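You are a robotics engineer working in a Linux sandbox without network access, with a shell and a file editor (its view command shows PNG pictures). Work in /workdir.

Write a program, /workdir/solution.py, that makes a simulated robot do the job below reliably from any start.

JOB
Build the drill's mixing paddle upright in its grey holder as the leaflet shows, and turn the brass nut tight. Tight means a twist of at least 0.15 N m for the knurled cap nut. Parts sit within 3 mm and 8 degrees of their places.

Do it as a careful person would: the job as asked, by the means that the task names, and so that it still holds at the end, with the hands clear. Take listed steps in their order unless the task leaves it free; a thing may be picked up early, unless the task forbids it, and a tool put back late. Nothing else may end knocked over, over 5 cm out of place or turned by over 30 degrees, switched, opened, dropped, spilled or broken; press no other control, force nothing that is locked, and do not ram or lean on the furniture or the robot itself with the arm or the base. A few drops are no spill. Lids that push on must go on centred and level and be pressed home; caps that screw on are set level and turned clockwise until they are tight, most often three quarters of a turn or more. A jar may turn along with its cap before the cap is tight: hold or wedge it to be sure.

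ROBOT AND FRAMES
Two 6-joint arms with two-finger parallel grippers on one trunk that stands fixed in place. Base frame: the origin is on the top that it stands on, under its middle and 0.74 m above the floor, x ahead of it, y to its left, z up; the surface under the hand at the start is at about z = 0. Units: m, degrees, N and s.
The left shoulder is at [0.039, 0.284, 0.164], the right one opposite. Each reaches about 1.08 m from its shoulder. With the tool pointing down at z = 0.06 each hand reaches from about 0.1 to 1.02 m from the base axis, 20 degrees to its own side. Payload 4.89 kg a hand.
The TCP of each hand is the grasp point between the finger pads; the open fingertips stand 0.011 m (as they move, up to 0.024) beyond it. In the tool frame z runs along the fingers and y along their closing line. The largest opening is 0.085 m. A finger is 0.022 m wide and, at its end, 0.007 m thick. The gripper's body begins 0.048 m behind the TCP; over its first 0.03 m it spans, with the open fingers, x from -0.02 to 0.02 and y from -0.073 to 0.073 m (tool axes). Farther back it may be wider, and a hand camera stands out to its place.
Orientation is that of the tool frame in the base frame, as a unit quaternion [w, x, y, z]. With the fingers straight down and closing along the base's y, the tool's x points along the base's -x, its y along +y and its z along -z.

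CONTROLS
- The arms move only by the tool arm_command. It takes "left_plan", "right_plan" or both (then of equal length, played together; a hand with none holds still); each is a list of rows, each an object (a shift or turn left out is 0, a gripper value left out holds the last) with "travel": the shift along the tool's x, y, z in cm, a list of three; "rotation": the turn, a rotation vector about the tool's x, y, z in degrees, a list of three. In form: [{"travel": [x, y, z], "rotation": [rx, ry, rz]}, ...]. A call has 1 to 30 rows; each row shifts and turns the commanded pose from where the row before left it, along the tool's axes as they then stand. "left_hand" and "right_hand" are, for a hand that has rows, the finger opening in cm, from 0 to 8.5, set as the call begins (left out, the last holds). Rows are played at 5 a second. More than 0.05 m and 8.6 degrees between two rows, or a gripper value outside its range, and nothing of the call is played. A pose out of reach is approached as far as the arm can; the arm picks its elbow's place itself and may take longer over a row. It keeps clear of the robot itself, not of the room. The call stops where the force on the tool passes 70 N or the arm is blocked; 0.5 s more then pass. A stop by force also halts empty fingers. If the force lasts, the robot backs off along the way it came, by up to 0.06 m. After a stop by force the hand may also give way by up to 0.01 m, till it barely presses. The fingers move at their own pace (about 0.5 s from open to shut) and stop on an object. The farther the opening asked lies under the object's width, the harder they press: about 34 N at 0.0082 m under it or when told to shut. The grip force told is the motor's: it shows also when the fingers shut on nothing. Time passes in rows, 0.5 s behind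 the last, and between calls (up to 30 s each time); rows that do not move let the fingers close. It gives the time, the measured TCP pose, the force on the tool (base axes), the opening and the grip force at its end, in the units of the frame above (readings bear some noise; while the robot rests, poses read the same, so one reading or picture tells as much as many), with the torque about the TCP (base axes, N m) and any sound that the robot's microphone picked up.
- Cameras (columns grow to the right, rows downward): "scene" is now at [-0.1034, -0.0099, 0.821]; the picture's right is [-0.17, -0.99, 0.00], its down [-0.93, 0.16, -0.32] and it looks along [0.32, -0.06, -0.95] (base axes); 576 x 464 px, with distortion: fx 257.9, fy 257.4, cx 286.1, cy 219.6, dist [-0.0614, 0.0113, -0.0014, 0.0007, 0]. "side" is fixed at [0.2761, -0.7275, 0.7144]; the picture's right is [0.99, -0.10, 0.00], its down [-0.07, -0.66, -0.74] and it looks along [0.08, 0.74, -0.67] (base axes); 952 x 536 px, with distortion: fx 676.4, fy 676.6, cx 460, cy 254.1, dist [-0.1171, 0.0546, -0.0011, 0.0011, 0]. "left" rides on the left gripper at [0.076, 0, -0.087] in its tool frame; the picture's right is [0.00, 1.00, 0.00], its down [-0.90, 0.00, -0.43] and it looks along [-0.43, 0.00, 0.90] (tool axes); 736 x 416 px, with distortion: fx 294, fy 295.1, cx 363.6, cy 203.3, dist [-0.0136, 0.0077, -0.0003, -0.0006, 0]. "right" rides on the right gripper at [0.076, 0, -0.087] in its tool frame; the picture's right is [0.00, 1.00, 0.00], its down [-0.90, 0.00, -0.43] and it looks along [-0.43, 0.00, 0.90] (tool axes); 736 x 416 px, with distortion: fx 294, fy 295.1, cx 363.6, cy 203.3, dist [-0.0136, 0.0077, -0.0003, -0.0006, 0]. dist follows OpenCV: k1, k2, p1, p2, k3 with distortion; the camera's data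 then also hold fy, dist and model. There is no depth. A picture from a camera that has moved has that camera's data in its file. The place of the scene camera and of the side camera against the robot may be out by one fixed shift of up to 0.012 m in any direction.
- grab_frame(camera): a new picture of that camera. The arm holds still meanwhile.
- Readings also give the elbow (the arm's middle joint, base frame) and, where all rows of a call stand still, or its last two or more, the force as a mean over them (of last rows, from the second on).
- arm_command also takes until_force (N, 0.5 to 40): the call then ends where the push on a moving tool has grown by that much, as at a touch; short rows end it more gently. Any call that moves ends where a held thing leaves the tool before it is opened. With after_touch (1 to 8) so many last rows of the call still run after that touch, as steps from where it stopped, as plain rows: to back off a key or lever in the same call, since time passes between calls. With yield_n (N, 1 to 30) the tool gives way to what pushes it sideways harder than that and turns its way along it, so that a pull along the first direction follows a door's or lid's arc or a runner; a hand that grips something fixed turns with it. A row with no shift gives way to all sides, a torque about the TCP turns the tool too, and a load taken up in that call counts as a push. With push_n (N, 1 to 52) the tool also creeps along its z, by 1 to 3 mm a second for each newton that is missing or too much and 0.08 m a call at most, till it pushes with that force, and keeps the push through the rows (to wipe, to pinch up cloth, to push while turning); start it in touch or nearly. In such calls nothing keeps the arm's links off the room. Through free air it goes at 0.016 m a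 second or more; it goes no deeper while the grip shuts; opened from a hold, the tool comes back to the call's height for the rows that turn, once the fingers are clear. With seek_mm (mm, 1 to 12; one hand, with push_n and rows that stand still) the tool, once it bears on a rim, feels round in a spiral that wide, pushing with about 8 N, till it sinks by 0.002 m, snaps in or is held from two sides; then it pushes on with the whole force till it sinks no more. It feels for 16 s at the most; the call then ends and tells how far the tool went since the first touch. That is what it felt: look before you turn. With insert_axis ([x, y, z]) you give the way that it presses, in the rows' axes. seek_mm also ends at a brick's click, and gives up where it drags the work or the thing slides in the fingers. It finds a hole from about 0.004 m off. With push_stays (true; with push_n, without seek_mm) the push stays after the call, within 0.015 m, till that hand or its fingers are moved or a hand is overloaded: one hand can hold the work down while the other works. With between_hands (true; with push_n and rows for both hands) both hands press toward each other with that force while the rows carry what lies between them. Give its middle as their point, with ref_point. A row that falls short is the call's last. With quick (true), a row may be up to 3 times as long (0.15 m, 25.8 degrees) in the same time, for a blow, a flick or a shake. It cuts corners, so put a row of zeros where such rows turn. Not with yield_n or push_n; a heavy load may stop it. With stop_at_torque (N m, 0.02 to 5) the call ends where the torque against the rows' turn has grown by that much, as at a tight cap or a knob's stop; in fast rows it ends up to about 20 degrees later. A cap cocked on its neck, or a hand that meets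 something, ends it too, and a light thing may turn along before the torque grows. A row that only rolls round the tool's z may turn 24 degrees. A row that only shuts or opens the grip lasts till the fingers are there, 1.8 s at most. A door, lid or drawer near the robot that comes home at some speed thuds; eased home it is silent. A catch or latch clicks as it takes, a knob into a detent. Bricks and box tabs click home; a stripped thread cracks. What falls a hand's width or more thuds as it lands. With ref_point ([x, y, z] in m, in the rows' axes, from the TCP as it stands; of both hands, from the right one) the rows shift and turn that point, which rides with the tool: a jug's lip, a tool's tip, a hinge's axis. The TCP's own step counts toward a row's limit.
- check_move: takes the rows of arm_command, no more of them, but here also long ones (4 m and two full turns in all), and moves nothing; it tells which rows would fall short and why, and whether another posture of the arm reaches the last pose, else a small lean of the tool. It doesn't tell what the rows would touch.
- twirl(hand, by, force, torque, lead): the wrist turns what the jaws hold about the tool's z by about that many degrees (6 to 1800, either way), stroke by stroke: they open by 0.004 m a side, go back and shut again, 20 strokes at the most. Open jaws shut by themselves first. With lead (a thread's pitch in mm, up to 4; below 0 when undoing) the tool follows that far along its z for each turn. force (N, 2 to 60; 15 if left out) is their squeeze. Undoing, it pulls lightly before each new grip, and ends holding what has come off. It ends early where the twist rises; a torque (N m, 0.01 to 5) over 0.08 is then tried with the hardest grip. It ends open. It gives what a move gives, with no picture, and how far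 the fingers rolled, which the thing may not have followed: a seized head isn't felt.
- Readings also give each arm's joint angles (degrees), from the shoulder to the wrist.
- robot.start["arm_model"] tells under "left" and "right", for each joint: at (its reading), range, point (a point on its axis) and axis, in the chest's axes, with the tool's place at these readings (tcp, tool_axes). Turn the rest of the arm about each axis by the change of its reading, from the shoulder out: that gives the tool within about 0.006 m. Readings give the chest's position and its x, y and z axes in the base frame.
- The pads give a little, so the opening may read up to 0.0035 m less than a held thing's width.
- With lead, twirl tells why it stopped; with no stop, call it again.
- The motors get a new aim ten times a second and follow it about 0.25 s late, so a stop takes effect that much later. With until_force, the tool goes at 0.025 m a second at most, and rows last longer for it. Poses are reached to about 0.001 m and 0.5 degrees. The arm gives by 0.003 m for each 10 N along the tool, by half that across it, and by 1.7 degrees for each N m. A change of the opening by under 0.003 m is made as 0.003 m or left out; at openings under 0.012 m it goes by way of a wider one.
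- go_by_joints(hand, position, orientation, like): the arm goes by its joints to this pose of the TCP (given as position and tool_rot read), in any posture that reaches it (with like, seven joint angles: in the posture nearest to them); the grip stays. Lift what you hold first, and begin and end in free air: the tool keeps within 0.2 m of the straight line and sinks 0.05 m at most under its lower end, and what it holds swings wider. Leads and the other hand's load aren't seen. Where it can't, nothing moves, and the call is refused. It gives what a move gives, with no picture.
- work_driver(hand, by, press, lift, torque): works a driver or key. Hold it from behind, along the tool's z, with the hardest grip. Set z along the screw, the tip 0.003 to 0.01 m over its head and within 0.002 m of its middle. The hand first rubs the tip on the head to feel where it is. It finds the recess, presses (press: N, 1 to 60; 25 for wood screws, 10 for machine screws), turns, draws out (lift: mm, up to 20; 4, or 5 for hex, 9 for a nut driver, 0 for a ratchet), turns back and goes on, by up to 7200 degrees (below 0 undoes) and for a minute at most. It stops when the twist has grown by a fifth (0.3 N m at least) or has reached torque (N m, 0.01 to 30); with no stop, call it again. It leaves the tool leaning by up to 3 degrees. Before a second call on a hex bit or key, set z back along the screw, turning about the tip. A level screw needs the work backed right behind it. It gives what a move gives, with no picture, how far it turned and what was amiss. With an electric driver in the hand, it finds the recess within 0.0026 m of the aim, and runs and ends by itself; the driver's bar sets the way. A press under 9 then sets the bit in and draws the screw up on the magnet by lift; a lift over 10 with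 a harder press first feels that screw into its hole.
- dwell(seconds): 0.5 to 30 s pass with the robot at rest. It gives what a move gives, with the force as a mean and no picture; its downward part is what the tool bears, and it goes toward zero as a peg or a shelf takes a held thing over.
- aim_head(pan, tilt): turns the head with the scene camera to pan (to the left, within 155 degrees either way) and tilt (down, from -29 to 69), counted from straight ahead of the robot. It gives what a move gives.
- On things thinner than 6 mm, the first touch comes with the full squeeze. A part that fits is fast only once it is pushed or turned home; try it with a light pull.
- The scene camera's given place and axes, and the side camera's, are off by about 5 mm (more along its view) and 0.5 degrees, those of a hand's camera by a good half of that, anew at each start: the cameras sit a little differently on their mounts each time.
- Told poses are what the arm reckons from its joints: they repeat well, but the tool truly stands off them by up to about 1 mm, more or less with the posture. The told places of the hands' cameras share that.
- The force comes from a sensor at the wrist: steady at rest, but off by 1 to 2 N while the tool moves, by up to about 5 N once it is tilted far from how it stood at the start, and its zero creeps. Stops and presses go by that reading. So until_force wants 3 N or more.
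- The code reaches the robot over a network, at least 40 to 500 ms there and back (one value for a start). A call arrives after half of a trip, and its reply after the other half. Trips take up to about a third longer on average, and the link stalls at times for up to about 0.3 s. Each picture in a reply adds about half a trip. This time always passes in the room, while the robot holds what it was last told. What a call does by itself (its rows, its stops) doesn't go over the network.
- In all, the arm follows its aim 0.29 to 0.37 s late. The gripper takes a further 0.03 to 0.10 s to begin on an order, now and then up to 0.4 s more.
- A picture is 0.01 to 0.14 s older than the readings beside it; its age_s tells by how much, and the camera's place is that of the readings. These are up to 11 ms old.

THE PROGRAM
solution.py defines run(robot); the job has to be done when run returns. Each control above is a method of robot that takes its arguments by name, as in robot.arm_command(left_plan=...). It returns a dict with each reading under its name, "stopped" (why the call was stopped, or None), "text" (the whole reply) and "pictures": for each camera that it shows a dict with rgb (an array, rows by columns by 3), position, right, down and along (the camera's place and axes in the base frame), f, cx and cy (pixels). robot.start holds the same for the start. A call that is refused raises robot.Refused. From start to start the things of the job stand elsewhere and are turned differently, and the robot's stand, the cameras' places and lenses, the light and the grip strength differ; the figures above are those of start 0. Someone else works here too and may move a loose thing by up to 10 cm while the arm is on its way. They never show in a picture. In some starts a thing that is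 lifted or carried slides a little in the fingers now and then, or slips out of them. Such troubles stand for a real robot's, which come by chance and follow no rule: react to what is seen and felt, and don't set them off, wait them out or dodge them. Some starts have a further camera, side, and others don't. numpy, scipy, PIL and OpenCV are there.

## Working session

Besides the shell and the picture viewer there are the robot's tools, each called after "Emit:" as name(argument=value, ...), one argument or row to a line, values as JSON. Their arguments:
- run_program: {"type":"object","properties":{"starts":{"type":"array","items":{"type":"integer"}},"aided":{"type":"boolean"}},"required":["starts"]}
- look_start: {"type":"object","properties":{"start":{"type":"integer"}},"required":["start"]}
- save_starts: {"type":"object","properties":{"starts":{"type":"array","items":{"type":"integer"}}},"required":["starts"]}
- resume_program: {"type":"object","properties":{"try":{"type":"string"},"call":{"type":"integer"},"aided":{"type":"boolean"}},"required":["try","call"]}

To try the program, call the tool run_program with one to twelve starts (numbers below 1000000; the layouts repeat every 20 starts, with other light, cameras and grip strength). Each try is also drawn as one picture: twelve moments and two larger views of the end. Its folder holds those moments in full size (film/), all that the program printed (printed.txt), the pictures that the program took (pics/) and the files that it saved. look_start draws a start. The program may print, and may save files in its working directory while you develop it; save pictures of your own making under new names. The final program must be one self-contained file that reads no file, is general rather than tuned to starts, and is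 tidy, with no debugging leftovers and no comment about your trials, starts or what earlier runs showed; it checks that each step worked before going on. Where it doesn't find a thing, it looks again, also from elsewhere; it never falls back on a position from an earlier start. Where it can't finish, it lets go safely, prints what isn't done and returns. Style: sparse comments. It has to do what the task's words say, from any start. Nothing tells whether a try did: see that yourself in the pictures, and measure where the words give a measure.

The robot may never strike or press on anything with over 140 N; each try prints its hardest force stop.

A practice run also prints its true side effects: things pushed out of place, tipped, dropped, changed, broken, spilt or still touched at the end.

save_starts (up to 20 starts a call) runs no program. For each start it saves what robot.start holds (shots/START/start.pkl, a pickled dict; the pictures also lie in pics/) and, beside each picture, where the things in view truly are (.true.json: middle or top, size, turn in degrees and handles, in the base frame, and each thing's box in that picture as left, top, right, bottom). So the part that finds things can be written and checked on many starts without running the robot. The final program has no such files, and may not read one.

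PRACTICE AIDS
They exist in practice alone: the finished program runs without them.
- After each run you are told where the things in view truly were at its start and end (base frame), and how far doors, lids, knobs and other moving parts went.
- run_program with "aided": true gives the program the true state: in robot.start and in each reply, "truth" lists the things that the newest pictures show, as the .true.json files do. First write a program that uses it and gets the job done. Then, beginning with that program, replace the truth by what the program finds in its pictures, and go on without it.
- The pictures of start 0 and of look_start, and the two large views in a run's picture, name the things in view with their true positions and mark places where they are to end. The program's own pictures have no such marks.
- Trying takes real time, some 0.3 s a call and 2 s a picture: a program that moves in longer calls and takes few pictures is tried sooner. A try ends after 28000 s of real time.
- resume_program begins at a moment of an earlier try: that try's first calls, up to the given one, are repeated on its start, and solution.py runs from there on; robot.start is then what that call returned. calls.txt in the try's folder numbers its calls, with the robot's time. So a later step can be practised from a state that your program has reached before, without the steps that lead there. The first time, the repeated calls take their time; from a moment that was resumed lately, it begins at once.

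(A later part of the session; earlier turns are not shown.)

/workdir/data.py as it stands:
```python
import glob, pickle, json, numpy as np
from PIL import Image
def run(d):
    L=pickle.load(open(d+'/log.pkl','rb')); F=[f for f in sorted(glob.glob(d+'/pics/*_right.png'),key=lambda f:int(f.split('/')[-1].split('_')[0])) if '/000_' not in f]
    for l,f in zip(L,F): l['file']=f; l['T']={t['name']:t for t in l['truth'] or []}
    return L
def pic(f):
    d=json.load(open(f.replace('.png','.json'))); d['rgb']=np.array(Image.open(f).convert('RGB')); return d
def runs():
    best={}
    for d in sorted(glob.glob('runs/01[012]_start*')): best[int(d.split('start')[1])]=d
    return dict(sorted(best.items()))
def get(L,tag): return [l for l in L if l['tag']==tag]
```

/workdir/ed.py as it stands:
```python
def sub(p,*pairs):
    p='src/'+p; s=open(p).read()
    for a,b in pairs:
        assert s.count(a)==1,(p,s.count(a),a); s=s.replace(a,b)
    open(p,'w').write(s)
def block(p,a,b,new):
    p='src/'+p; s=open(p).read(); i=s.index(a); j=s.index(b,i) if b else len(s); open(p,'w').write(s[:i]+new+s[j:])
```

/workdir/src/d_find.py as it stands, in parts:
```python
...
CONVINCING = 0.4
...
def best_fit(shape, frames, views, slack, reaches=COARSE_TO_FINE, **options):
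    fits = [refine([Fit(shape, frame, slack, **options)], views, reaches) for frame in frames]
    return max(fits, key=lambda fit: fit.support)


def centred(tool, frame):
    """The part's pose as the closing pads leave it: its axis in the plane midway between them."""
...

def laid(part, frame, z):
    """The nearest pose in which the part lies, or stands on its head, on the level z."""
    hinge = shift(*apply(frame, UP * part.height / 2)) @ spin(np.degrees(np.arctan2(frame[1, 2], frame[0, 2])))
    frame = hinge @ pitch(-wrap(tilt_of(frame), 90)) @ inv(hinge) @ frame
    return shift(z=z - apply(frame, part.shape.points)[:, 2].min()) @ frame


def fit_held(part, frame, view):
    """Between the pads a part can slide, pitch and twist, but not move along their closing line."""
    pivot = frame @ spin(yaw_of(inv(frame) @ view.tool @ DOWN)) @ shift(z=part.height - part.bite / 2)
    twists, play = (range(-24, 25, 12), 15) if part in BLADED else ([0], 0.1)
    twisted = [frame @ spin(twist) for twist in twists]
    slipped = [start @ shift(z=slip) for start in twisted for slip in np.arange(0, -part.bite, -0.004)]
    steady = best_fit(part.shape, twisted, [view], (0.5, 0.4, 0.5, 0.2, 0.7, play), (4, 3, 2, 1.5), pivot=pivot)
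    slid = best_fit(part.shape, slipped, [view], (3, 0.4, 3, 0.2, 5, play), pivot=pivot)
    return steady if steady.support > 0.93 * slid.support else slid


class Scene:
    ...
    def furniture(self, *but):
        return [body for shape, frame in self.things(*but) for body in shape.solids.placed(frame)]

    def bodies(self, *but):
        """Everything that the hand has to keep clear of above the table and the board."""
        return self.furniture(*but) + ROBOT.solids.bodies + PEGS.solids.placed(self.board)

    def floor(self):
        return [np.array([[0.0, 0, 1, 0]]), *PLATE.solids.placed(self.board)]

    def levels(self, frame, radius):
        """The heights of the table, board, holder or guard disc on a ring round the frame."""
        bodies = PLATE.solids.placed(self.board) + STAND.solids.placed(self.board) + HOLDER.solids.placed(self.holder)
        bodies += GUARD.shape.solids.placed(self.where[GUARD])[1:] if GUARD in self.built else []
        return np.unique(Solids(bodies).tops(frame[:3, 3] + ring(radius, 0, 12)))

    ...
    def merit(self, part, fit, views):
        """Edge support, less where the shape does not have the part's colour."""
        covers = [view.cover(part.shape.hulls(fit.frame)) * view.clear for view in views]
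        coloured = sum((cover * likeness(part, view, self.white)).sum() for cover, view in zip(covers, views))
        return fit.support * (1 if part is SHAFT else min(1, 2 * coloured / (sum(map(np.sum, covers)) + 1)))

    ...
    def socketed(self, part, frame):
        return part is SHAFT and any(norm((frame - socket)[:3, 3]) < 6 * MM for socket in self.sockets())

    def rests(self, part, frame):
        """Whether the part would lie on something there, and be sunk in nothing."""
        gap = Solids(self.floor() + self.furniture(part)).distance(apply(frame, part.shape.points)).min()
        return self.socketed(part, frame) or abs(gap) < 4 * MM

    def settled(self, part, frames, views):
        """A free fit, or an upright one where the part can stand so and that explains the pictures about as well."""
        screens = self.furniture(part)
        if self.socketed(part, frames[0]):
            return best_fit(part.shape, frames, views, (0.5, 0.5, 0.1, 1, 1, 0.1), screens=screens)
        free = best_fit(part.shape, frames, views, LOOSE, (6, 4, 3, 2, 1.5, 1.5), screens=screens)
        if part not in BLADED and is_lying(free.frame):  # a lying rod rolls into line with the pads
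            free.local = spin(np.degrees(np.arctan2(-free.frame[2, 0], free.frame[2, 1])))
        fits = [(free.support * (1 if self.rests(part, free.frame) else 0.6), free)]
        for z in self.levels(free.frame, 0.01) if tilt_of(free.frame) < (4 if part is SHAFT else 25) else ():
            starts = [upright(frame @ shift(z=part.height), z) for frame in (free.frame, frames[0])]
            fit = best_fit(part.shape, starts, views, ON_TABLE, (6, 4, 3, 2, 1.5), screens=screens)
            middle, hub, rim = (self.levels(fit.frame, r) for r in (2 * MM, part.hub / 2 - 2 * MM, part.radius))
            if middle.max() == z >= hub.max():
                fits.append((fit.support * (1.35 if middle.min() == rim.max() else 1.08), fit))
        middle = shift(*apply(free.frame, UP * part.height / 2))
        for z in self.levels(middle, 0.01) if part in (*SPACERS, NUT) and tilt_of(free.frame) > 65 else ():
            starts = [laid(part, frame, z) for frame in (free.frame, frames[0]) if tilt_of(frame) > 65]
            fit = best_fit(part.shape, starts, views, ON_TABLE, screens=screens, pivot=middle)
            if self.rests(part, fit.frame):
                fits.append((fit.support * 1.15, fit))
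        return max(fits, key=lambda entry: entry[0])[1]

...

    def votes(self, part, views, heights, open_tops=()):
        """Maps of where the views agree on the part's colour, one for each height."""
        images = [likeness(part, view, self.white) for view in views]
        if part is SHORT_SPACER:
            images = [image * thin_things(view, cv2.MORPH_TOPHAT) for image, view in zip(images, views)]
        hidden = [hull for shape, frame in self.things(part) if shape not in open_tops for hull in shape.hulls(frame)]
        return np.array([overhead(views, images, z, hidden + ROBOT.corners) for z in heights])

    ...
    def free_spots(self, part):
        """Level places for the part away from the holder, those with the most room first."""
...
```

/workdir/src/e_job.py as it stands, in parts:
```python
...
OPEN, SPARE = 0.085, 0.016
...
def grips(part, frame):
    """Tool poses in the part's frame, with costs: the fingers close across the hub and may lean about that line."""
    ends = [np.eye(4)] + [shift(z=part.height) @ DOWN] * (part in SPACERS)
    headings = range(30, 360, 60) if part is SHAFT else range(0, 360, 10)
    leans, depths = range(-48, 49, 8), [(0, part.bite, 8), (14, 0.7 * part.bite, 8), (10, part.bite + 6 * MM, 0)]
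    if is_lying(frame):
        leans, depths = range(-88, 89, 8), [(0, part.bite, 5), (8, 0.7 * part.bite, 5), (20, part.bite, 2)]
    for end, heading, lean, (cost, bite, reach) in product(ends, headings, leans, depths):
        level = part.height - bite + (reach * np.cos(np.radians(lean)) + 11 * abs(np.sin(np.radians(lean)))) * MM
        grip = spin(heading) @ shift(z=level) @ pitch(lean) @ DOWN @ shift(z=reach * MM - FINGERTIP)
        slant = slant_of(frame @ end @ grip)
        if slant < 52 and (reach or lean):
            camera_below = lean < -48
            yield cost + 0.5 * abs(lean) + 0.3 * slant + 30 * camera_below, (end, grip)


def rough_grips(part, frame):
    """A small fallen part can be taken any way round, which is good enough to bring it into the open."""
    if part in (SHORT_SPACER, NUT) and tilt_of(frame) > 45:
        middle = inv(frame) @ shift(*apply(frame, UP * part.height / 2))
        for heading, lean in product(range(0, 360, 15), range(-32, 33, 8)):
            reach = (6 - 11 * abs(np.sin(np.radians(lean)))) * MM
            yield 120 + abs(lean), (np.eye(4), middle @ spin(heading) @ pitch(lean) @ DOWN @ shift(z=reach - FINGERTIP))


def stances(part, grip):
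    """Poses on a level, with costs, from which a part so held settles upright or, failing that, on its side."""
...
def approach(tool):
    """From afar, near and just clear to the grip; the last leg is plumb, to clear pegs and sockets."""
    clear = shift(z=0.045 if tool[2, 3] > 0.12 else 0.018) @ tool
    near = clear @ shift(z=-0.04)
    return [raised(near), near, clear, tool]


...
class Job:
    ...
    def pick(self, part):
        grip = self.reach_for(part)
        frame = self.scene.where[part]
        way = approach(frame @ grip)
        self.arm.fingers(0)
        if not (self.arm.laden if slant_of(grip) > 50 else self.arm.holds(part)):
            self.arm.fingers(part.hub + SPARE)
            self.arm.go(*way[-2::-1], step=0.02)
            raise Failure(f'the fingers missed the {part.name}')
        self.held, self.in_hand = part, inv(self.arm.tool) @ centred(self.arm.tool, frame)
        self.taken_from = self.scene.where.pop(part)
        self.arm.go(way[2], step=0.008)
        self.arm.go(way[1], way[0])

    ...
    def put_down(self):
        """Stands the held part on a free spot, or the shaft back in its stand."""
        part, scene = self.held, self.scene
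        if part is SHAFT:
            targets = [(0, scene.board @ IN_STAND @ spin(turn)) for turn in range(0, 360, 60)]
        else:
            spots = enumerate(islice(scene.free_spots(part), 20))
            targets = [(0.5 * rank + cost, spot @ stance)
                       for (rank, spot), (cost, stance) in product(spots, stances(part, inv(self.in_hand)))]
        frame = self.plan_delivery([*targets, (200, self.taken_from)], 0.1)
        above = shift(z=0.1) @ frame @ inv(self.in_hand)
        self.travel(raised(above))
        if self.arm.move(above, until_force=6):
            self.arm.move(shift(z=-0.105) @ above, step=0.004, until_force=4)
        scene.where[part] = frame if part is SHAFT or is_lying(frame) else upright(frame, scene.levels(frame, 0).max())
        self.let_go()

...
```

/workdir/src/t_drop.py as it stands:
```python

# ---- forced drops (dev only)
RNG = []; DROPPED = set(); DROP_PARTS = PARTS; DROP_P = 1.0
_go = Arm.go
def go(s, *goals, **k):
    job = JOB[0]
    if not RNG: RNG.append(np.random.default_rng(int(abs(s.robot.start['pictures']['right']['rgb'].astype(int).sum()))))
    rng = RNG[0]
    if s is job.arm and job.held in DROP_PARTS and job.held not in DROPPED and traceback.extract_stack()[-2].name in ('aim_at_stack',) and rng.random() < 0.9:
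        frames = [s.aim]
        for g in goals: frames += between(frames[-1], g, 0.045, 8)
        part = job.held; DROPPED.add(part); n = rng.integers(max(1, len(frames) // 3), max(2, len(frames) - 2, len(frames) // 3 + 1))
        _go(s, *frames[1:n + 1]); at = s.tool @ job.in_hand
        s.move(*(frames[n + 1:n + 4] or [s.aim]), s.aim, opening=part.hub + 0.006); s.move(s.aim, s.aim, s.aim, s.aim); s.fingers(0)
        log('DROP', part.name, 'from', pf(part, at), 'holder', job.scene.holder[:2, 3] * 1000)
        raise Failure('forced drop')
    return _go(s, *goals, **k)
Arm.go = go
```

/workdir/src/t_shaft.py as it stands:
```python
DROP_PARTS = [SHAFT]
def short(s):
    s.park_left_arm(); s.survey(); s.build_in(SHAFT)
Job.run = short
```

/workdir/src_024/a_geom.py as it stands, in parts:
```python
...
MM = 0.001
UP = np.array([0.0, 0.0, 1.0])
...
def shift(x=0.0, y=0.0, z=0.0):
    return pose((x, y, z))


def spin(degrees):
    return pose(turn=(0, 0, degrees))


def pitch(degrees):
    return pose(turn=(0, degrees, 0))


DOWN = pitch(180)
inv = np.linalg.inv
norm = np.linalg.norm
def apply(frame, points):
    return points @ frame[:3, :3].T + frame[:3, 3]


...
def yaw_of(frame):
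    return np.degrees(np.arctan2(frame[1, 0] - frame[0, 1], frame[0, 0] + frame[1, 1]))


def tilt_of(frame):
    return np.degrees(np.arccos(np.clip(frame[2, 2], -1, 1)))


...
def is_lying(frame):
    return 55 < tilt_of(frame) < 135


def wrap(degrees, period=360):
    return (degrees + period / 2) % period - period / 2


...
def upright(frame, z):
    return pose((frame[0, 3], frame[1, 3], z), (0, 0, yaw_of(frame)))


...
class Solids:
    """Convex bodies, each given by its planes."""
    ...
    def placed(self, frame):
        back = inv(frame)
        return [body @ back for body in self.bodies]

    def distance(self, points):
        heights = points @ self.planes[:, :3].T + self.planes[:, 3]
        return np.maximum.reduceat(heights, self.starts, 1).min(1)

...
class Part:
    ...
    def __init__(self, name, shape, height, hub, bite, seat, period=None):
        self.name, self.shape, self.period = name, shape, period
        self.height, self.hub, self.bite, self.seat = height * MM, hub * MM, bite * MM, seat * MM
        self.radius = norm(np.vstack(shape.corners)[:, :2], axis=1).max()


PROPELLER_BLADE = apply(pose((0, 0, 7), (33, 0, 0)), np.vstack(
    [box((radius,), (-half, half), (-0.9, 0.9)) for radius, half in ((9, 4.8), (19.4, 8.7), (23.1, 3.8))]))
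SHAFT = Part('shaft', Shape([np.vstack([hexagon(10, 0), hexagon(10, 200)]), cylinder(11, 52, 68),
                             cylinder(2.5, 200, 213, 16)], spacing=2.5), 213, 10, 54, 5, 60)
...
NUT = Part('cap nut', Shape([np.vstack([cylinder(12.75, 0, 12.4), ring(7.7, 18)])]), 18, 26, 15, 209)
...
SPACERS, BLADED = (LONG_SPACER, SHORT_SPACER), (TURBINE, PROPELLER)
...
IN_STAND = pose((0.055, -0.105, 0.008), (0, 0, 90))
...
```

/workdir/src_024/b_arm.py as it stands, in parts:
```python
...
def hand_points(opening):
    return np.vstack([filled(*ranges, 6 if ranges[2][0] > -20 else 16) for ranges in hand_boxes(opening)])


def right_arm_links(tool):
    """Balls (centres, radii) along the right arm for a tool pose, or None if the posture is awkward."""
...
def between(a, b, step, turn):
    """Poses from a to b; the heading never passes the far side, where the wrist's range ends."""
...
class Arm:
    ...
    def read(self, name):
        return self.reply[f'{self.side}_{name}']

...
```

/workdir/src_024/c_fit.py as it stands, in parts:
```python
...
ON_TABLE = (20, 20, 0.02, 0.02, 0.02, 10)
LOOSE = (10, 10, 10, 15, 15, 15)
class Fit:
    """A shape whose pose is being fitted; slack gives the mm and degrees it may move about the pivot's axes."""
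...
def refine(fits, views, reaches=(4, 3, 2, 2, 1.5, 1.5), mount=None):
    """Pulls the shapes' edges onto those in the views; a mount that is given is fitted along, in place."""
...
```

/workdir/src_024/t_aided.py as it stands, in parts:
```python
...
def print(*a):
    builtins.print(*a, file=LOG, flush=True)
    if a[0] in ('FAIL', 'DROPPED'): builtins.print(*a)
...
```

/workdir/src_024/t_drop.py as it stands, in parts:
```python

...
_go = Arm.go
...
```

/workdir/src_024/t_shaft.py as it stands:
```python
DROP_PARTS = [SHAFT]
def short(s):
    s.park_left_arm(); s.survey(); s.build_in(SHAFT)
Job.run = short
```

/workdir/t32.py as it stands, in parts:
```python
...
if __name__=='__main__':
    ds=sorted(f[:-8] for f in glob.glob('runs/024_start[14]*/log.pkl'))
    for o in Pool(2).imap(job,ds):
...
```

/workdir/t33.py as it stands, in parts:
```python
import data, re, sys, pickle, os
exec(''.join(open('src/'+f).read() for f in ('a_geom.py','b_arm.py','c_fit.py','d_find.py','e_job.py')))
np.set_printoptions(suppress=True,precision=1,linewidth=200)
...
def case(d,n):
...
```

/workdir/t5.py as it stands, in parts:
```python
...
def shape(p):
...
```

View /workdir/v/a.png

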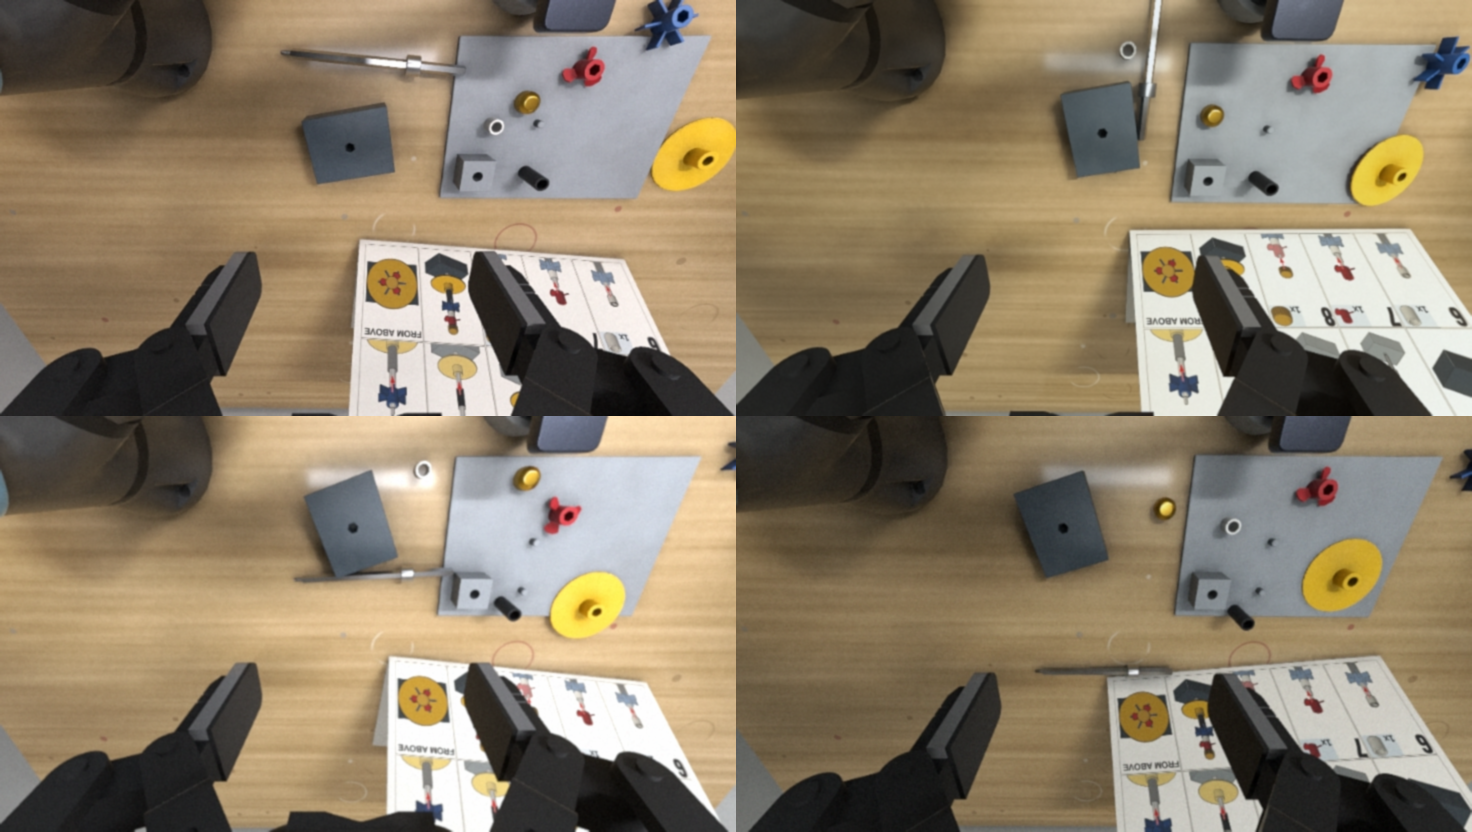

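```bash
cd /workdir && cat > e9.py <<'EOF'
from ed import *
sub('a_geom.py',("""        self.radius = norm(np.vstack(shape.corners)[:, :2], axis=1).max()
""","""        self.radius = norm(np.vstack(shape.corners)[:, :2], axis=1).max()

    def middle(self, frame):
        return shift(*apply(frame, UP * self.height / 2))
"""))
block('d_find.py','def laid(','def fit_held','''def laid(part, frame, z):
    """The nearest pose in which the part lies, or stands on its head, on the level z."""
    hinge = part.middle(frame) @ spin(np.degrees(np.arctan2(frame[1, 2], frame[0, 2])))
    droop = 2.4 * (part is SHAFT)
    frame = hinge @ pitch(droop - wrap(tilt_of(frame), 90)) @ inv(hinge) @ frame
    return shift(z=z - apply(frame, part.shape.points)[:, 2].min()) @ frame


''')
block('d_find.py','    def settled(','    def votes','''    def slid(self, part, frame, views):
        return best_fit(part.shape, [frame], views, ON_TABLE, screens=self.furniture(part), pivot=part.middle(frame))

    def settled(self, part, frames, views):
        """A free fit, or a level one where the part can rest so and that explains the pictures about as well."""
        screens = self.furniture(part)
        if self.socketed(part, frames[0]):
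            return best_fit(part.shape, frames, views, (0.5, 0.5, 0.1, 1, 1, 0.1), screens=screens)
        free = best_fit(part.shape, frames, views, LOOSE, (6, 4, 3, 2, 1.5, 1.5), screens=screens)
        if part not in BLADED and is_lying(free.frame):  # a lying rod rolls into line with the pads
            free.local = spin(np.degrees(np.arctan2(-free.frame[2, 0], free.frame[2, 1])))
        fits, tilt = [(free.support, free)], tilt_of(free.frame)
        for z in self.levels(free.frame, 0.01) if tilt < (4 if part is SHAFT else 25) else ():
            starts = [upright(frame @ shift(z=part.height), z) for frame in (free.frame, frames[0])]
            fit = best_fit(part.shape, starts, views, ON_TABLE, (6, 4, 3, 2, 1.5), screens=screens)
            middle, hub, rim = (self.levels(fit.frame, r) for r in (2 * MM, part.hub / 2 - 2 * MM, part.radius))
            if middle.max() == z >= hub.max():
                fits.append((fit.support * (1.35 if middle.min() == rim.max() else 1.08), fit))
        for z in self.levels(part.middle(free.frame), 0.01) if tilt > 65 and part in (SHAFT, NUT, *SPACERS) else ():
            fit = self.slid(part, laid(part, free.frame, z), views)
            if self.rests(part, fit.frame):
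                fits.append((fit.support * 1.15, fit))
        return max(fits, key=lambda entry: entry[0])[1]

    def track(self, part, views):
        """Looks for the part where it was; tells whether the last view still has it there."""
        frame = self.where[part]
        fit = self.slid(part, frame, views) if tilt_of(frame) > 45 else self.settled(part, [frame], views)
        latest = refine([Fit(part.shape, fit.frame, ON_TABLE, screens=fit.screens)], views[-1:], (1.5,))
        found = self.merit(part, latest, views[-1:]) > (0.3 if part is SHAFT else CONVINCING)
        if found:
            self.where[part] = fit.frame
        return found

''')
sub('e_job.py',("""        leans, depths = range(-88, 89, 8), [(0, part.bite, 5), (8, 0.7 * part.bite, 5), (20, part.bite, 2)]
""","""        leans, depths = range(-88, 89, 8), [(0, part.bite, 5), (8, 0.7 * part.bite, 5), (20, part.bite, 2)]
    if is_lying(frame) and part is SHAFT:
        depths = [(abs(bite - 100) / 3 - 3 * reach, bite * MM, reach) for bite in range(50, 141, 10) for reach in (3, 6)]
""".replace("for bite in range(50, 141, 10) for reach in (3, 6)]","\n                  for bite, reach in product(range(50, 141, 10), (3, 6))]").replace("reach) \n","reach)\n")),
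("inv(frame) @ shift(*apply(frame, UP * part.height / 2))","inv(frame) @ part.middle(frame)"),
("""        self.held, self.in_hand = part, inv(self.arm.tool) @ centred(self.arm.tool, frame)
""","""        if part is SHAFT and is_lying(frame) and self.arm.read('opening') > 1.07 * part.hub:
            frame = frame @ spin(30)  # taken across its corners
        self.held, self.in_hand = part, inv(self.arm.tool) @ centred(self.arm.tool, frame)
"""),
('''        """Stands the held part on a free spot, or the shaft back in its stand."""
        part, scene = self.held, self.scene
        if part is SHAFT:
            targets = [(0, scene.board @ IN_STAND @ spin(turn)) for turn in range(0, 360, 60)]
        else:
            spots = enumerate(islice(scene.free_spots(part), 20))
            targets = [(0.5 * rank + cost, spot @ stance)
                       for (rank, spot), (cost, stance) in product(spots, stances(part, inv(self.in_hand)))]
''','''        """Stands the held part on a free spot, or else puts it back where it was taken from."""
        part, scene = self.held, self.scene
        spots = () if part is SHAFT else enumerate(islice(scene.free_spots(part), 20))
        targets = [(0.5 * rank + cost, spot @ stance)
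                   for (rank, spot), (cost, stance) in product(spots, stances(part, inv(self.in_hand)))]
'''))
EOF
python3 e9.py; python3 t33.py; sed -i "s/runs\/024_start\[14\]\*/runs\/02[34]_*/" t32.py;  OMP_NUM_THREADS=1 python3 t32.py | sed 's/| old.*| true/| true/' | uniq; grep -h "'right_hand': 0}" runs/01[478]*/log.txt | grep "op 0.0\(09\|1[01]\)" | sed 's/.*op //' | sort | uniq -c
```

```text
runs/025_start8 foot [106.6 -55.2  14.4] top [  87.7 -267.1    4.9] tilt 92.6 holder [ 190.5 -188. ]
  grips 0 []
runs/025_start16 foot [ 181.1 -114.2   15.1] top [ -31.2 -102.2    4.2] tilt 93.0 holder [ 168.  -163.6]
  grips 0 []
runs/025_start5 foot [203.7 -53.    9.3] top [ 215.5 -265.6   14.8] tilt 88.5 holder [ 145.4 -182.5]
  grips 0 []
runs/025_start2 foot [359.9 -59.1  14.3] top [ 367.4 -271.7    4.1] tilt 92.7 holder [ 146.1 -214.3]
  grips 28 [(88, 125), (72, 131), (80, 128), (80, 138), (88, 125), (88, 135), (80, 148), (88, 145), (80, 158), (88, 155), (88, 165), (88, 175)]
023_start10 long spacer search True new [213.1 140.9  17. ] tilt 90 | true c [213. 142.  17.] tilt 90
023_start10 long spacer track True new [213.  140.9  17. ] tilt 90 | true c [213. 142.  17.] tilt 90
023_start10 long spacer track True new [213.2 141.7  17. ] tilt 90 | true c [213. 142.  17.] tilt 90
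023_start12 short spacer search True new [130.8 -84.7   9. ] tilt 90 | true c [131. -84.   9.] tilt 90
023_start12 short spacer track True new [132.1 -84.6   9. ] tilt 90 | true c [131. -84.   9.] tilt 90
023_start12 short spacer track True new [131.  -84.6   9. ] tilt 90 | true c [131. -84.   9.] tilt 90
023_start3 long spacer search True new [208.5  60.9  17. ] tilt 90 | true c [208.  61.  17.] tilt 90
023_start3 long spacer track True new [208.3  61.3  17. ] tilt 90 | true c [208.  61.  17.] tilt 90
023_start3 long spacer track True new [208.6  60.9  17. ] tilt 90 | true c [208.  61.  17.] tilt 90
023_start4 long spacer search True new [ -26.1 -139.5    9. ] tilt 90 | true c [ -25. -139.    9.] tilt 90
023_start4 long spacer track True new [ -24.2 -139.9    9. ] tilt 90 | true c [ -25. -139.    9.] tilt 90
023_start4 long spacer track True new [ -24.1 -140.2    9. ] tilt 90 | true c [ -25. -139.    9.] tilt 90
023_start7 short spacer search True new [339.9 102.9  10.5] tilt 87 | true c [340. 102.   9.] tilt 90
024_start12 cap nut search True new [204.3  68.6  17. ] tilt 180 | true c [204.  69.  17.] tilt 180
024_start12 cap nut track True new [204.5  68.7  17. ] tilt 180 | true c [204.  69.  17.] tilt 180
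024_start12 cap nut track True new [204.5  68.5  17. ] tilt 180 | true c [204.  69.  17.] tilt 180
024_start13 short spacer search True new [ 170.5 -118.4    9. ] tilt 90 | true c [ 171. -118.    9.] tilt 90
024_start13 short spacer track True new [ 170.3 -117.5    9. ] tilt 90 | true c [ 171. -118.    9.] tilt 90
024_start13 short spacer track True new [ 170.7 -117.     9. ] tilt 90 | true c [ 171. -118.    9.] tilt 90
024_start13 short spacer track False new [ 170.7 -117.     9. ] tilt 90 | true c [173. 241.   9.] tilt 90
024_start13 short spacer search True new [173.  241.6   9. ] tilt 90 | true c [173. 241.   9.] tilt 90
024_start13 short spacer track True new [172.4 241.3   9. ] tilt 90 | true c [173. 241.   9.] tilt 90
024_start13 short spacer track False new [172.4 241.3   9. ] tilt 90 | true c [173. 242.   9.] tilt 90
024_start13 short spacer search True new [173.1 243.8   9. ] tilt 90 | true c [173. 242.   9.] tilt 90
024_start13 short spacer track True new [174.2 243.2   9. ] tilt 90 | true c [173. 242.   9.] tilt 90
024_start13 short spacer track False new [174.2 243.2   9. ] tilt 90 | true c [193. 186.  18.] tilt 180
024_start3 short spacer search True new [ 98.6 -93.3   9. ] tilt 90 | true c [ 99. -93.   9.] tilt 90
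024_start4 cap nut search True new [ 192.4 -356.2   12.7] tilt 90 | true c [ 194. -350.   13.] tilt 90
024_start4 cap nut track True new [ 194.7 -350.6   12.7] tilt 90 | true c [ 194. -350.   13.] tilt 90
024_start4 cap nut track True new [ 194.9 -350.6   12.7] tilt 90 | true c [ 194. -350.   13.] tilt 90
024_start4 cap nut track False new [ 194.9 -350.6   12.7] tilt 90 | true c [ 184. -358.   13.] tilt 90
024_start4 cap nut search True new [ 184.2 -363.8   12.7] tilt 90 | true c [ 184. -358.   13.] tilt 90
024_start9 long spacer search True new [295.6  84.6   9. ] tilt 90 | true c [295.  85.   9.] tilt 90
     13 0.0099 
      6 0.0101 
```

```bash
cd /workdir && cat > t34.py <<'EOF'
from t33 import *
from collections import Counter
for d,n in (('runs/025_start8',1),('runs/025_start16',1),('runs/025_start5',2)):
    s,V=case(d,n); part=SHAFT; frame=s.where[SHAFT]; C=Counter()
    hand, others = hand_points(part.hub + SPARE), Solids(s.bodies(part))
    fingers = np.vstack([points[points[:, 2] > -0.015] for points in (hand, hand_points(part.hub))])
    close = Solids(s.floor() + part.shape.solids.placed(frame)[1:])
    for cost,(end,grip) in grips(part,frame):
        way=approach(frame@end@grip); why='ok'
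        if min(close.distance(apply(way[-1], points)).min() for points in (fingers, hand)) < 1 * MM: why='floor'
        else:
            for k,tool in enumerate([*way[:0:-1], *between(way[1], way[0], 0.07, 90)]):
                links=right_arm_links(tool)
                if links is None: why='posture%d'%k; break
                P=apply(tool,hand); dd=others.distance(P)
                if dd.min()<1.5*MM: why='hand%d near %s'%(k,(P[dd.argmin()]*20).round()*50); break
                dd=others.distance(links[0])-links[1]
                if dd.min()<1.5*MM: why='arm%d'%k; break
        C[round(yaw_of(way[-1]@DOWN),-1),why]+=1
    print(d); [print('  ',k,v) for k,v in sorted(C.items())]
EOF
python3 t34.py
```

```text
runs/025_start8
   (np.float64(-100.0), 'arm0') 4
   (np.float64(-100.0), 'floor') 78
   (np.float64(-100.0), 'posture0') 38
   (np.float64(80.0), 'arm0') 4
   (np.float64(80.0), 'floor') 78
   (np.float64(80.0), 'posture0') 38
runs/025_start16
   (np.float64(-0.0), 'floor') 79
   (np.float64(-0.0), 'hand0 near [  0. -50.  50.]') 7
   (np.float64(-0.0), 'hand0 near [  0. -50. 100.]') 5
   (np.float64(-0.0), 'hand0 near [ -0. -50.  50.]') 3
   (np.float64(-0.0), 'hand0 near [ 100. -150.    0.]') 20
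   (np.float64(-0.0), 'hand0 near [ 50. -50.  50.]') 1
   (np.float64(-0.0), 'hand0 near [ 50. -50. 100.]') 5
   (np.float64(180.0), 'floor') 79
   (np.float64(180.0), 'hand0 near [  0. -50.  50.]') 7
   (np.float64(180.0), 'hand0 near [  0. -50. 100.]') 5
   (np.float64(180.0), 'hand0 near [ -0. -50.  50.]') 3
   (np.float64(180.0), 'hand0 near [ 100. -150.    0.]') 20
   (np.float64(180.0), 'hand0 near [ 50. -50.  50.]') 1
   (np.float64(180.0), 'hand0 near [ 50. -50. 100.]') 5
runs/025_start5
   (np.float64(-90.0), 'arm0') 2
   (np.float64(-90.0), 'floor') 19
   (np.float64(-90.0), 'hand0 near [ 200. -150.    0.]') 13
   (np.float64(-90.0), 'hand0 near [ 200. -150.   50.]') 1
   (np.float64(-90.0), 'hand0 near [ 200. -200.    0.]') 15
   (np.float64(-90.0), 'hand0 near [ 200. -200.   50.]') 3
   (np.float64(-90.0), 'posture0') 87
   (np.float64(90.0), 'arm0') 2
   (np.float64(90.0), 'floor') 24
   (np.float64(90.0), 'hand0 near [ 200. -150.    0.]') 13
   (np.float64(90.0), 'hand0 near [ 200. -150.   50.]') 1
   (np.float64(90.0), 'hand0 near [ 200. -200.    0.]') 15
   (np.float64(90.0), 'hand0 near [ 200. -200.   50.]') 3
   (np.float64(90.0), 'posture0') 82
```

```bash
cd /workdir && cat >> src/t_shaft.py <<'EOF'
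_build = Job.build_in
_pp = Job.plan_pick; NO = []
def pp(s, part):
    try: return _pp(s, part)
    except Failure:
        NO.append(1)
        if len(NO) > 1: raise SystemError('unreachable')
        raise
Job.plan_pick = pp
EOF
./mk.sh src/t_dev.py src/t_drop.py src/t_shaft.py
```

```text
1446 solution.py
```

Emit:
run_program(
  starts=[2,5,0,3,7,9],
  aided=true,
)

```text
start 2: the program ran to its end; ended at 2035 s after 1139 calls; force stops 0; side effects: mx short on the floor; picture: runs/026_start2/film.png
truly, at the start (base frame, m): paddle holder middle [0.147, -0.213, 0.019], turned 17.0 degrees; paddle shaft middle [0.225, -0.03, 0.114], turned -90.0 degrees; splash guard middle [0.21, 0.15, 0.019], turned -90.0 degrees; long spacer middle [0.26, 0.017, 0.031], turned -177.0 degrees; six-blade turbine middle [0.079, 0.264, 0.012], turned 177.0 degrees; short spacer middle [0.145, -0.015, 0.018], turned 106.0 degrees; three-blade propeller middle [0.105, 0.077, 0.02], turned -70.0 degrees; knurled cap nut middle [0.128, -0.094, 0.009], turned -45.0 degrees; paddle leaflet middle [0.452, 0.061, 0.133], turned -84.0 degrees
truly, at the end (base frame, m): paddle holder middle [0.147, -0.213, 0.019], turned 17.0 degrees; paddle shaft middle [0.195, 0.028, 0.017], turned -93.0 degrees; splash guard middle [0.21, 0.15, 0.019], turned -90.0 degrees; long spacer middle [0.27, -0.026, 0.031], turned 162.0 degrees; six-blade turbine middle [0.079, 0.264, 0.012], turned 177.0 degrees; short spacer middle [-0.006, 0.756, -0.731], turned -92.0 degrees; three-blade propeller middle [0.106, 0.077, 0.02], turned -70.0 degrees; knurled cap nut middle [0.128, -0.094, 0.009], turned -45.0 degrees; paddle parts board middle [0.171, 0.075, 0.02],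 turned -90.0 degrees; paddle leaflet middle [0.452, 0.061, 0.133], turned -84.0 degrees
shaft: forced drop; trying again
shaft: the fingers did not get round the shaft; trying again
shaft: the fingers did not get round the shaft; trying again
shaft: the fingers did not get round the shaft; trying again
shaft: the fingers did not get round the shaft; trying again
shaft: the fingers did not get round the shaft; trying again
Stopped: the fingers did not get round the shaft. Not done: shaft, splash guard, long spacer, turbine, short spacer, propeller, cap nut, tightening the nut

start 5: the program ran to its end; ended at 72 s after 47 calls; force stops 0; side effects: none; picture: runs/026_start5/film.png
truly, at the start (base frame, m): paddle holder middle [0.145, -0.183, 0.019], turned 19.0 degrees; paddle shaft middle [0.225, -0.03, 0.114], turned -90.0 degrees; splash guard middle [0.254, 0.143, 0.019], turned 93.0 degrees; long spacer middle [0.248, 0.02, 0.031], turned -54.0 degrees; six-blade turbine middle [0.066, 0.27, 0.012], turned 133.0 degrees; short spacer middle [0.111, -0.102, 0.01], turned 163.0 degrees; three-blade propeller middle [0.131, 0.07, 0.02], turned 100.0 degrees; knurled cap nut middle [0.093, 0.017, 0.017], turned -18.0 degrees; paddle leaflet middle [0.459, 0.066, 0.133], turned -97.0 degrees
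truly, at the end (base frame, m): paddle holder middle [0.145, -0.183, 0.019], turned 19.0 degrees; paddle shaft middle [0.145, -0.183, 0.111], turned -101.0 degrees; splash guard middle [0.254, 0.143, 0.019], turned 93.0 degrees; long spacer middle [0.248, 0.02, 0.031], turned -54.0 degrees; six-blade turbine middle [0.066, 0.27, 0.012], turned 133.0 degrees; short spacer middle [0.111, -0.102, 0.01], turned 163.0 degrees; three-blade propeller middle [0.131, 0.07, 0.02], turned 100.0 degrees; knurled cap nut middle [0.093, 0.017, 0.017], turned -18.0 degrees; paddle parts board middle [0.17, 0.075, 0.02], turned -90.0 degrees
The paddle is built and its nut is tight.

start 0: the program ran to its end; ended at 611 s after 301 calls; force stops 0; side effects: none; picture: runs/026_start0/film.png
truly, at the start (base frame, m): paddle holder middle [0.207, -0.211, 0.019], turned -161.0 degrees; paddle shaft middle [0.225, -0.03, 0.114], turned -90.0 degrees; splash guard middle [0.22, 0.171, 0.019], turned -151.0 degrees; long spacer middle [0.23, 0.045, 0.031], turned -90.0 degrees; six-blade turbine middle [0.084, 0.16, 0.02], turned -172.0 degrees; short spacer middle [0.129, 0.015, 0.018], turned -177.0 degrees; three-blade propeller middle [0.14, 0.065, 0.02], turned 8.0 degrees; knurled cap nut middle [0.153, -0.056, 0.017], turned 76.0 degrees; paddle leaflet middle [0.445, 0.029, 0.133], turned -90.0 degrees
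truly, at the end (base frame, m): paddle holder middle [0.207, -0.211, 0.019], turned -161.0 degrees; paddle shaft middle [0.225, -0.002, 0.131], turned -90.0 degrees; splash guard middle [0.22, 0.171, 0.019], turned -151.0 degrees; long spacer middle [0.23, 0.045, 0.031], turned -90.0 degrees; six-blade turbine middle [0.084, 0.16, 0.02], turned -172.0 degrees; short spacer middle [0.129, 0.015, 0.018], turned -177.0 degrees; three-blade propeller middle [0.14, 0.065, 0.02], turned 8.0 degrees; knurled cap nut middle [0.153, -0.056, 0.017], turned 77.0 degrees; paddle leaflet middle [0.445, 0.029, 0.133], turned -90.0 degrees; paddle parts board middle [0.17, 0.075, 0.02], turned -90.0 degrees
shaft: forced drop; trying again
shaft: the shaft was not found; trying again
shaft: the shaft was not found; trying again
shaft: the shaft was not found; trying again
shaft: the shaft was not found; trying again
shaft: the shaft was not found; trying again
Stopped: the shaft was not found. Not done: shaft, splash guard, long spacer, turbine, short spacer, propeller, cap nut, tightening the nut

start 3: the program ran to its end; ended at 118 s after 73 calls; force stops 0; side effects: mx shaft is still touched; picture: runs/026_start3/film.png
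truly, at the start (base frame, m): paddle holder middle [0.195, -0.188, 0.019], turned -91.0 degrees; paddle shaft middle [0.225, -0.03, 0.114], turned -90.0 degrees; splash guard middle [0.249, 0.231, 0.017], turned -178.0 degrees; long spacer middle [0.23, 0.045, 0.031], turned -90.0 degrees; six-blade turbine middle [0.109, 0.276, 0.012], turned -175.0 degrees; short spacer middle [0.162, -0.022, 0.018], turned 179.0 degrees; three-blade propeller middle [0.105, 0.077, 0.02], turned -70.0 degrees; knurled cap nut middle [0.079, -0.106, 0.009], turned 99.0 degrees; paddle leaflet middle [0.458, 0.088, 0.133], turned -97.0 degrees
truly, at the end (base frame, m): paddle holder middle [0.195, -0.188, 0.019], turned -91.0 degrees; paddle shaft middle [0.283, 0.095, 0.285], turned -115.0 degrees; splash guard middle [0.249, 0.231, 0.017], turned -178.0 degrees; long spacer middle [0.229, 0.045, 0.031], turned -94.0 degrees; six-blade turbine middle [0.109, 0.276, 0.012], turned -175.0 degrees; short spacer middle [0.162, -0.022, 0.018], turned 179.0 degrees; three-blade propeller middle [0.105, 0.077, 0.02], turned -70.0 degrees; knurled cap nut middle [0.079, -0.106, 0.009], turned 99.0 degrees; paddle leaflet middle [0.458, 0.088, 0.133], turned -97.0 degrees; paddle parts board middle [0.17, 0.075, 0.02], turned -90.0 degrees
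shaft: forced drop; trying again
shaft: there is no way to deliver the shaft; trying again
Stopped: there is no way to deliver the shaft. Not done: shaft, splash guard, long spacer, turbine, short spacer, propeller, cap nut, tightening the nut

start 7: the program ran to its end; ended at 562 s after 196 calls; force stops 0; side effects: none; picture: runs/026_start7/film.png
truly, at the start (base frame, m): paddle holder middle [0.198, -0.061, 0.019], turned 150.0 degrees; paddle shaft middle [0.225, 0.07, 0.114], turned -90.0 degrees; splash guard middle [0.249, 0.225, 0.019], turned 101.0 degrees; long spacer middle [0.306, 0.117, 0.023], turned 136.0 degrees; six-blade turbine middle [0.193, 0.331, 0.017], turned -155.0 degrees; short spacer middle [0.165, 0.145, 0.018], turned -90.0 degrees; three-blade propeller middle [0.105, 0.177, 0.02], turned -70.0 degrees; knurled cap nut middle [0.168, 0.101, 0.017], turned -58.0 degrees; paddle leaflet middle [0.446, 0.192, 0.133], turned -90.0 degrees; paddle parts board middle [0.17, 0.175, 0.02], turned -90.0 degrees
truly, at the end (base frame, m): paddle holder middle [0.198, -0.061, 0.019], turned 150.0 degrees; paddle shaft middle [0.198, -0.062, 0.111], turned 90.0 degrees; splash guard middle [0.249, 0.225, 0.019], turned 101.0 degrees; long spacer middle [0.306, 0.117, 0.023], turned 136.0 degrees; six-blade turbine middle [0.193, 0.332, 0.017], turned -155.0 degrees; short spacer middle [0.165, 0.145, 0.018], turned -90.0 degrees; three-blade propeller middle [0.105, 0.177, 0.02], turned -70.0 degrees; knurled cap nut middle [0.166, 0.101, 0.017], turned -58.0 degrees; paddle parts board middle [0.17, 0.175, 0.02], turned -90.0 degrees; paddle leaflet middle [0.446, 0.192, 0.133], turned -90.0 degrees
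shaft: forced drop; trying again
shaft: it is not on its seat; trying again
The paddle is built and its nut is tight.

start 9: the program ran to its end; ended at 149 s after 88 calls; force stops 0; side effects: none; picture: runs/026_start9/film.png
truly, at the start (base frame, m): paddle holder middle [0.141, -0.137, 0.019], turned 42.0 degrees; paddle shaft middle [0.225, 0.02, 0.114], turned -90.0 degrees; splash guard middle [0.211, 0.257, 0.019], turned 15.0 degrees; long spacer middle [0.23, 0.095, 0.031], turned -90.0 degrees; six-blade turbine middle [0.061, 0.275, 0.017], turned 171.0 degrees; short spacer middle [0.159, -0.009, 0.018], turned 131.0 degrees; three-blade propeller middle [0.148, 0.124, 0.02], turned -105.0 degrees; knurled cap nut middle [0.166, 0.04, 0.017], turned -164.0 degrees; paddle leaflet middle [0.412, 0.11, 0.133], turned -91.0 degrees; paddle parts board middle [0.17, 0.125, 0.02], turned -90.0 degrees
truly, at the end (base frame, m): paddle holder middle [0.141, -0.137, 0.019], turned 42.0 degrees; paddle shaft middle [0.114, 0.021, 0.017], turned -150.0 degrees; splash guard middle [0.211, 0.257, 0.019], turned 15.0 degrees; long spacer middle [0.23, 0.095, 0.031], turned -90.0 degrees; six-blade turbine middle [0.061, 0.275, 0.017], turned 171.0 degrees; short spacer middle [0.165, 0.015, 0.017], turned -54.0 degrees; three-blade propeller middle [0.148, 0.124, 0.02], turned -105.0 degrees; knurled cap nut middle [0.167, 0.041, 0.017], turned -164.0 degrees; paddle leaflet middle [0.412, 0.11, 0.133], turned -91.0 degrees; paddle parts board middle [0.17, 0.125, 0.02], turned -90.0 degrees
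shaft: forced drop; trying again
shaft: the shaft cannot be reached; trying again
for(part)
  File "solution.py", line 1097, in reach_for
    grip, way = self.plan_pick(part)
                ~~~~~~~~~~~~~~^^^^^^
  File "solution.py", line 1444, in pp
    if len(NO) > 1: raise SystemError('unreachable')
                    ^^^^^^^^^^^^^^^^^^^^^^^^^^^^^^^^
SystemError: unreachable
```

```bash
cd /workdir && f() { sed -n '/^DROP/,$p' runs/026_start$1/log.txt | grep -v "look\|fit_built\|'right_hand': 8.5" | cut -c1-210 | head -$2; echo; }; f 3 26; f 2 22; f 0 6
```

```text
DROP shaft from c [225.  -30.3 223.8] yaw 90.1 tilt 0.4 holder [ 194.7 -188.2]
PRINT shaft: forced drop; trying again
   #37 t56   [225.1 -30.9 300.8] tilt 0.3 yaw 60.0 F [-0.2, 0.4, -0.2] M [-0.07, -0.07, -0.01] op 0.0 
search shaft fallen True c [275.7  80.6  15.5] yaw 146.2 tilt 96.1 | true c [276.  81.  15.] yaw -124.0 tilt 96
plan_pick == shaft lean 72 z 140.7
   #64 t106  {'right_hand': 2.6} [304.8 123.6 300.5] tilt 23.9 yaw 56.1 F [-0.1, 0.2, -1.3] M [-0.1, -0.04, 0.0] op 0.0261 
track shaft True c [274.7  81.7  15.5] yaw 146.2 tilt 96.1 | true c [276.  81.  15.] yaw -124.0 tilt 96
   #66 t108   [303.5 125.1  83.3] tilt 24.0 yaw 56.1 F [-0.1, 0.6, -0.9] M [-0.11, -0.03, 0.02] op 0.0261 
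track shaft True c [273.7  81.   15.5] yaw 146.1 tilt 96.1 | true c [276.  81.  15.] yaw -124.0 tilt 96
   #68 t111  {'until_force': 6} [294.3 110.5  29.2] tilt 23.9 yaw 56.1 F [-0.6, 0.9, -0.8] M [-0.16, -0.12, 0.05] op 0.0261 
   #69 t113  {'right_hand': 0} [294.4 110.6  29.4] tilt 23.8 yaw 56.2 F [-0.5, 1.1, 0.0] M [-0.11, -0.15, 0.05] op 0.0116 
   #70 t114   [293.1 110.3  46.2] tilt 24.2 yaw 56.1 F [0.0, 0.4, -2.9] M [-0.06, -0.06, -0.01] op 0.0116 
   #71 t116   [302.6 124.8 299.4] tilt 24.2 yaw 56.1 F [-0.5, 0.4, -2.7] M [-0.07, -0.12, 0.03] op 0.0116 
PRINT shaft: there is no way to deliver the shaft; trying again
   #72 t117   [302.8 125.  299.1] tilt 24.2 yaw 56.1 F [-0.6, 0.3, -2.5] M [-0.04, -0.14, 0.03] op 0.0116 
PRINT Stopped: there is no way to deliver the shaft. Not done: shaft, splash guard, long spacer, turbine, short spacer, propeller, cap nut, tightening the nut
   #73 t118   [302.8 125.  299.1] tilt 24.2 yaw 56.1 F [-0.6, 0.2, -2.7] M [-0.04, -0.13, 0.03] op 0.0116 

DROP shaft from c [170.5 -87.3 223.3] yaw 81.6 tilt 0.4 holder [ 146.  -214.4]
PRINT shaft: forced drop; trying again
   #37 t61   [169.9 -86.4 300.6] tilt 0.5 yaw 51.6 F [0.1, 0.3, -0.8] M [-0.06, 0.01, 0.01] op 0.0 heard: thud, thud
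search shaft fallen True c [181.7  28.2  18.4] yaw -91.0 tilt 87.1 | true c [195.  28.  17.] yaw -93.0 tilt 93
plan_pick == shaft lean 88 z 94.8
   #64 t114  {'right_hand': 2.6} [194.9  28.4 299.8] tilt 1.1 yaw -0.9 F [-0.2, -0.6, -0.5] M [0.08, -0.04, 0.01] op 0.026 
track shaft True c [179.3  29.8  18.4] yaw -90.9 tilt 87.1 | true c [195.  28.  17.] yaw -93.0 tilt 93
   #66 t116   [191.9  29.1  93.2] tilt 1.0 yaw -0.9 F [-0.9, 0.4, -0.6] M [-0.06, -0.12, 0.01] op 0.026 
track shaft False c [179.3  29.8  18.4] yaw -90.9 tilt 87.1 | true c [195.  28.  17.] yaw -93.0 tilt 93
search shaft  False  | true c [195.  28.  17.] yaw -93.0 tilt 93
search shaft fallen True c [182.   28.2  18.6] yaw -91.0 tilt 87.1 | true c [195.  28.  17.] yaw -93.0 tilt 93
plan_pick == shaft lean 88 z 94.8
   #87 t159  {'right_hand': 2.6} [196.1  28.6 298.8] tilt 1.2 yaw -0.9 F [-0.3, -0.5, -0.6] M [0.06, -0.07, 0.0] op 0.0256 
track shaft True c [182.8  29.5  18.6] yaw -90.9 tilt 87.1 | true c [195.  28.  17.] yaw -93.0 tilt 93
   #89 t162   [197.4  29.   94.3] tilt 0.6 yaw -0.9 F [-0.6, 0.5, 0.3] M [-0.07, -0.11, 0.02] op 0.0256 
track shaft False c [182.8  29.5  18.6] yaw -90.9 tilt 87.1 | true c [195.  28.  17.] yaw -93.0 tilt 93
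search shaft  True c [191.1  23.2 114.7] yaw 29.2 tilt 7.9 | true c [195.  28.  17.] yaw -93.0 tilt 93
plan_pick == shaft lean 0 z 182.5
   #92 t167  {'right_hand': 2.6} [206.5  19.4 299.2] tilt 7.8 yaw 59.1 F [0.1, 0.1, 0.6] M [-0.01, 0.0, 0.0] op 0.0256 
track shaft False c [191.1  23.2 114.7] yaw 29.2 tilt 7.9 | true c [195.  28.  17.] yaw -93.0 tilt 93
search shaft  True c [221.2 -56.2 114.5] yaw 30.6 tilt 0.0 | true c [195.  28.  17.] yaw -93.0 tilt 93
plan_pick == shaft lean 0 z 182.5

DROP shaft from c [224.9 -31.3 224.1] yaw 90.3 tilt 0.6 holder [ 207.1 -210.8]
PRINT shaft: forced drop; trying again
   #37 t68   [223.9 -31.7 300.1] tilt 0.7 yaw 60.3 F [0.2, 0.6, -0.4] M [-0.1, 0.04, -0.02] op 0.0 
search shaft fallen False  | true c [225.  -2. 131.] yaw -90.0 tilt 16
search shaft fallen False  | true c [225.  -2. 131.] yaw -90.0 tilt 16
PRINT shaft: the shaft was not found; trying again
```

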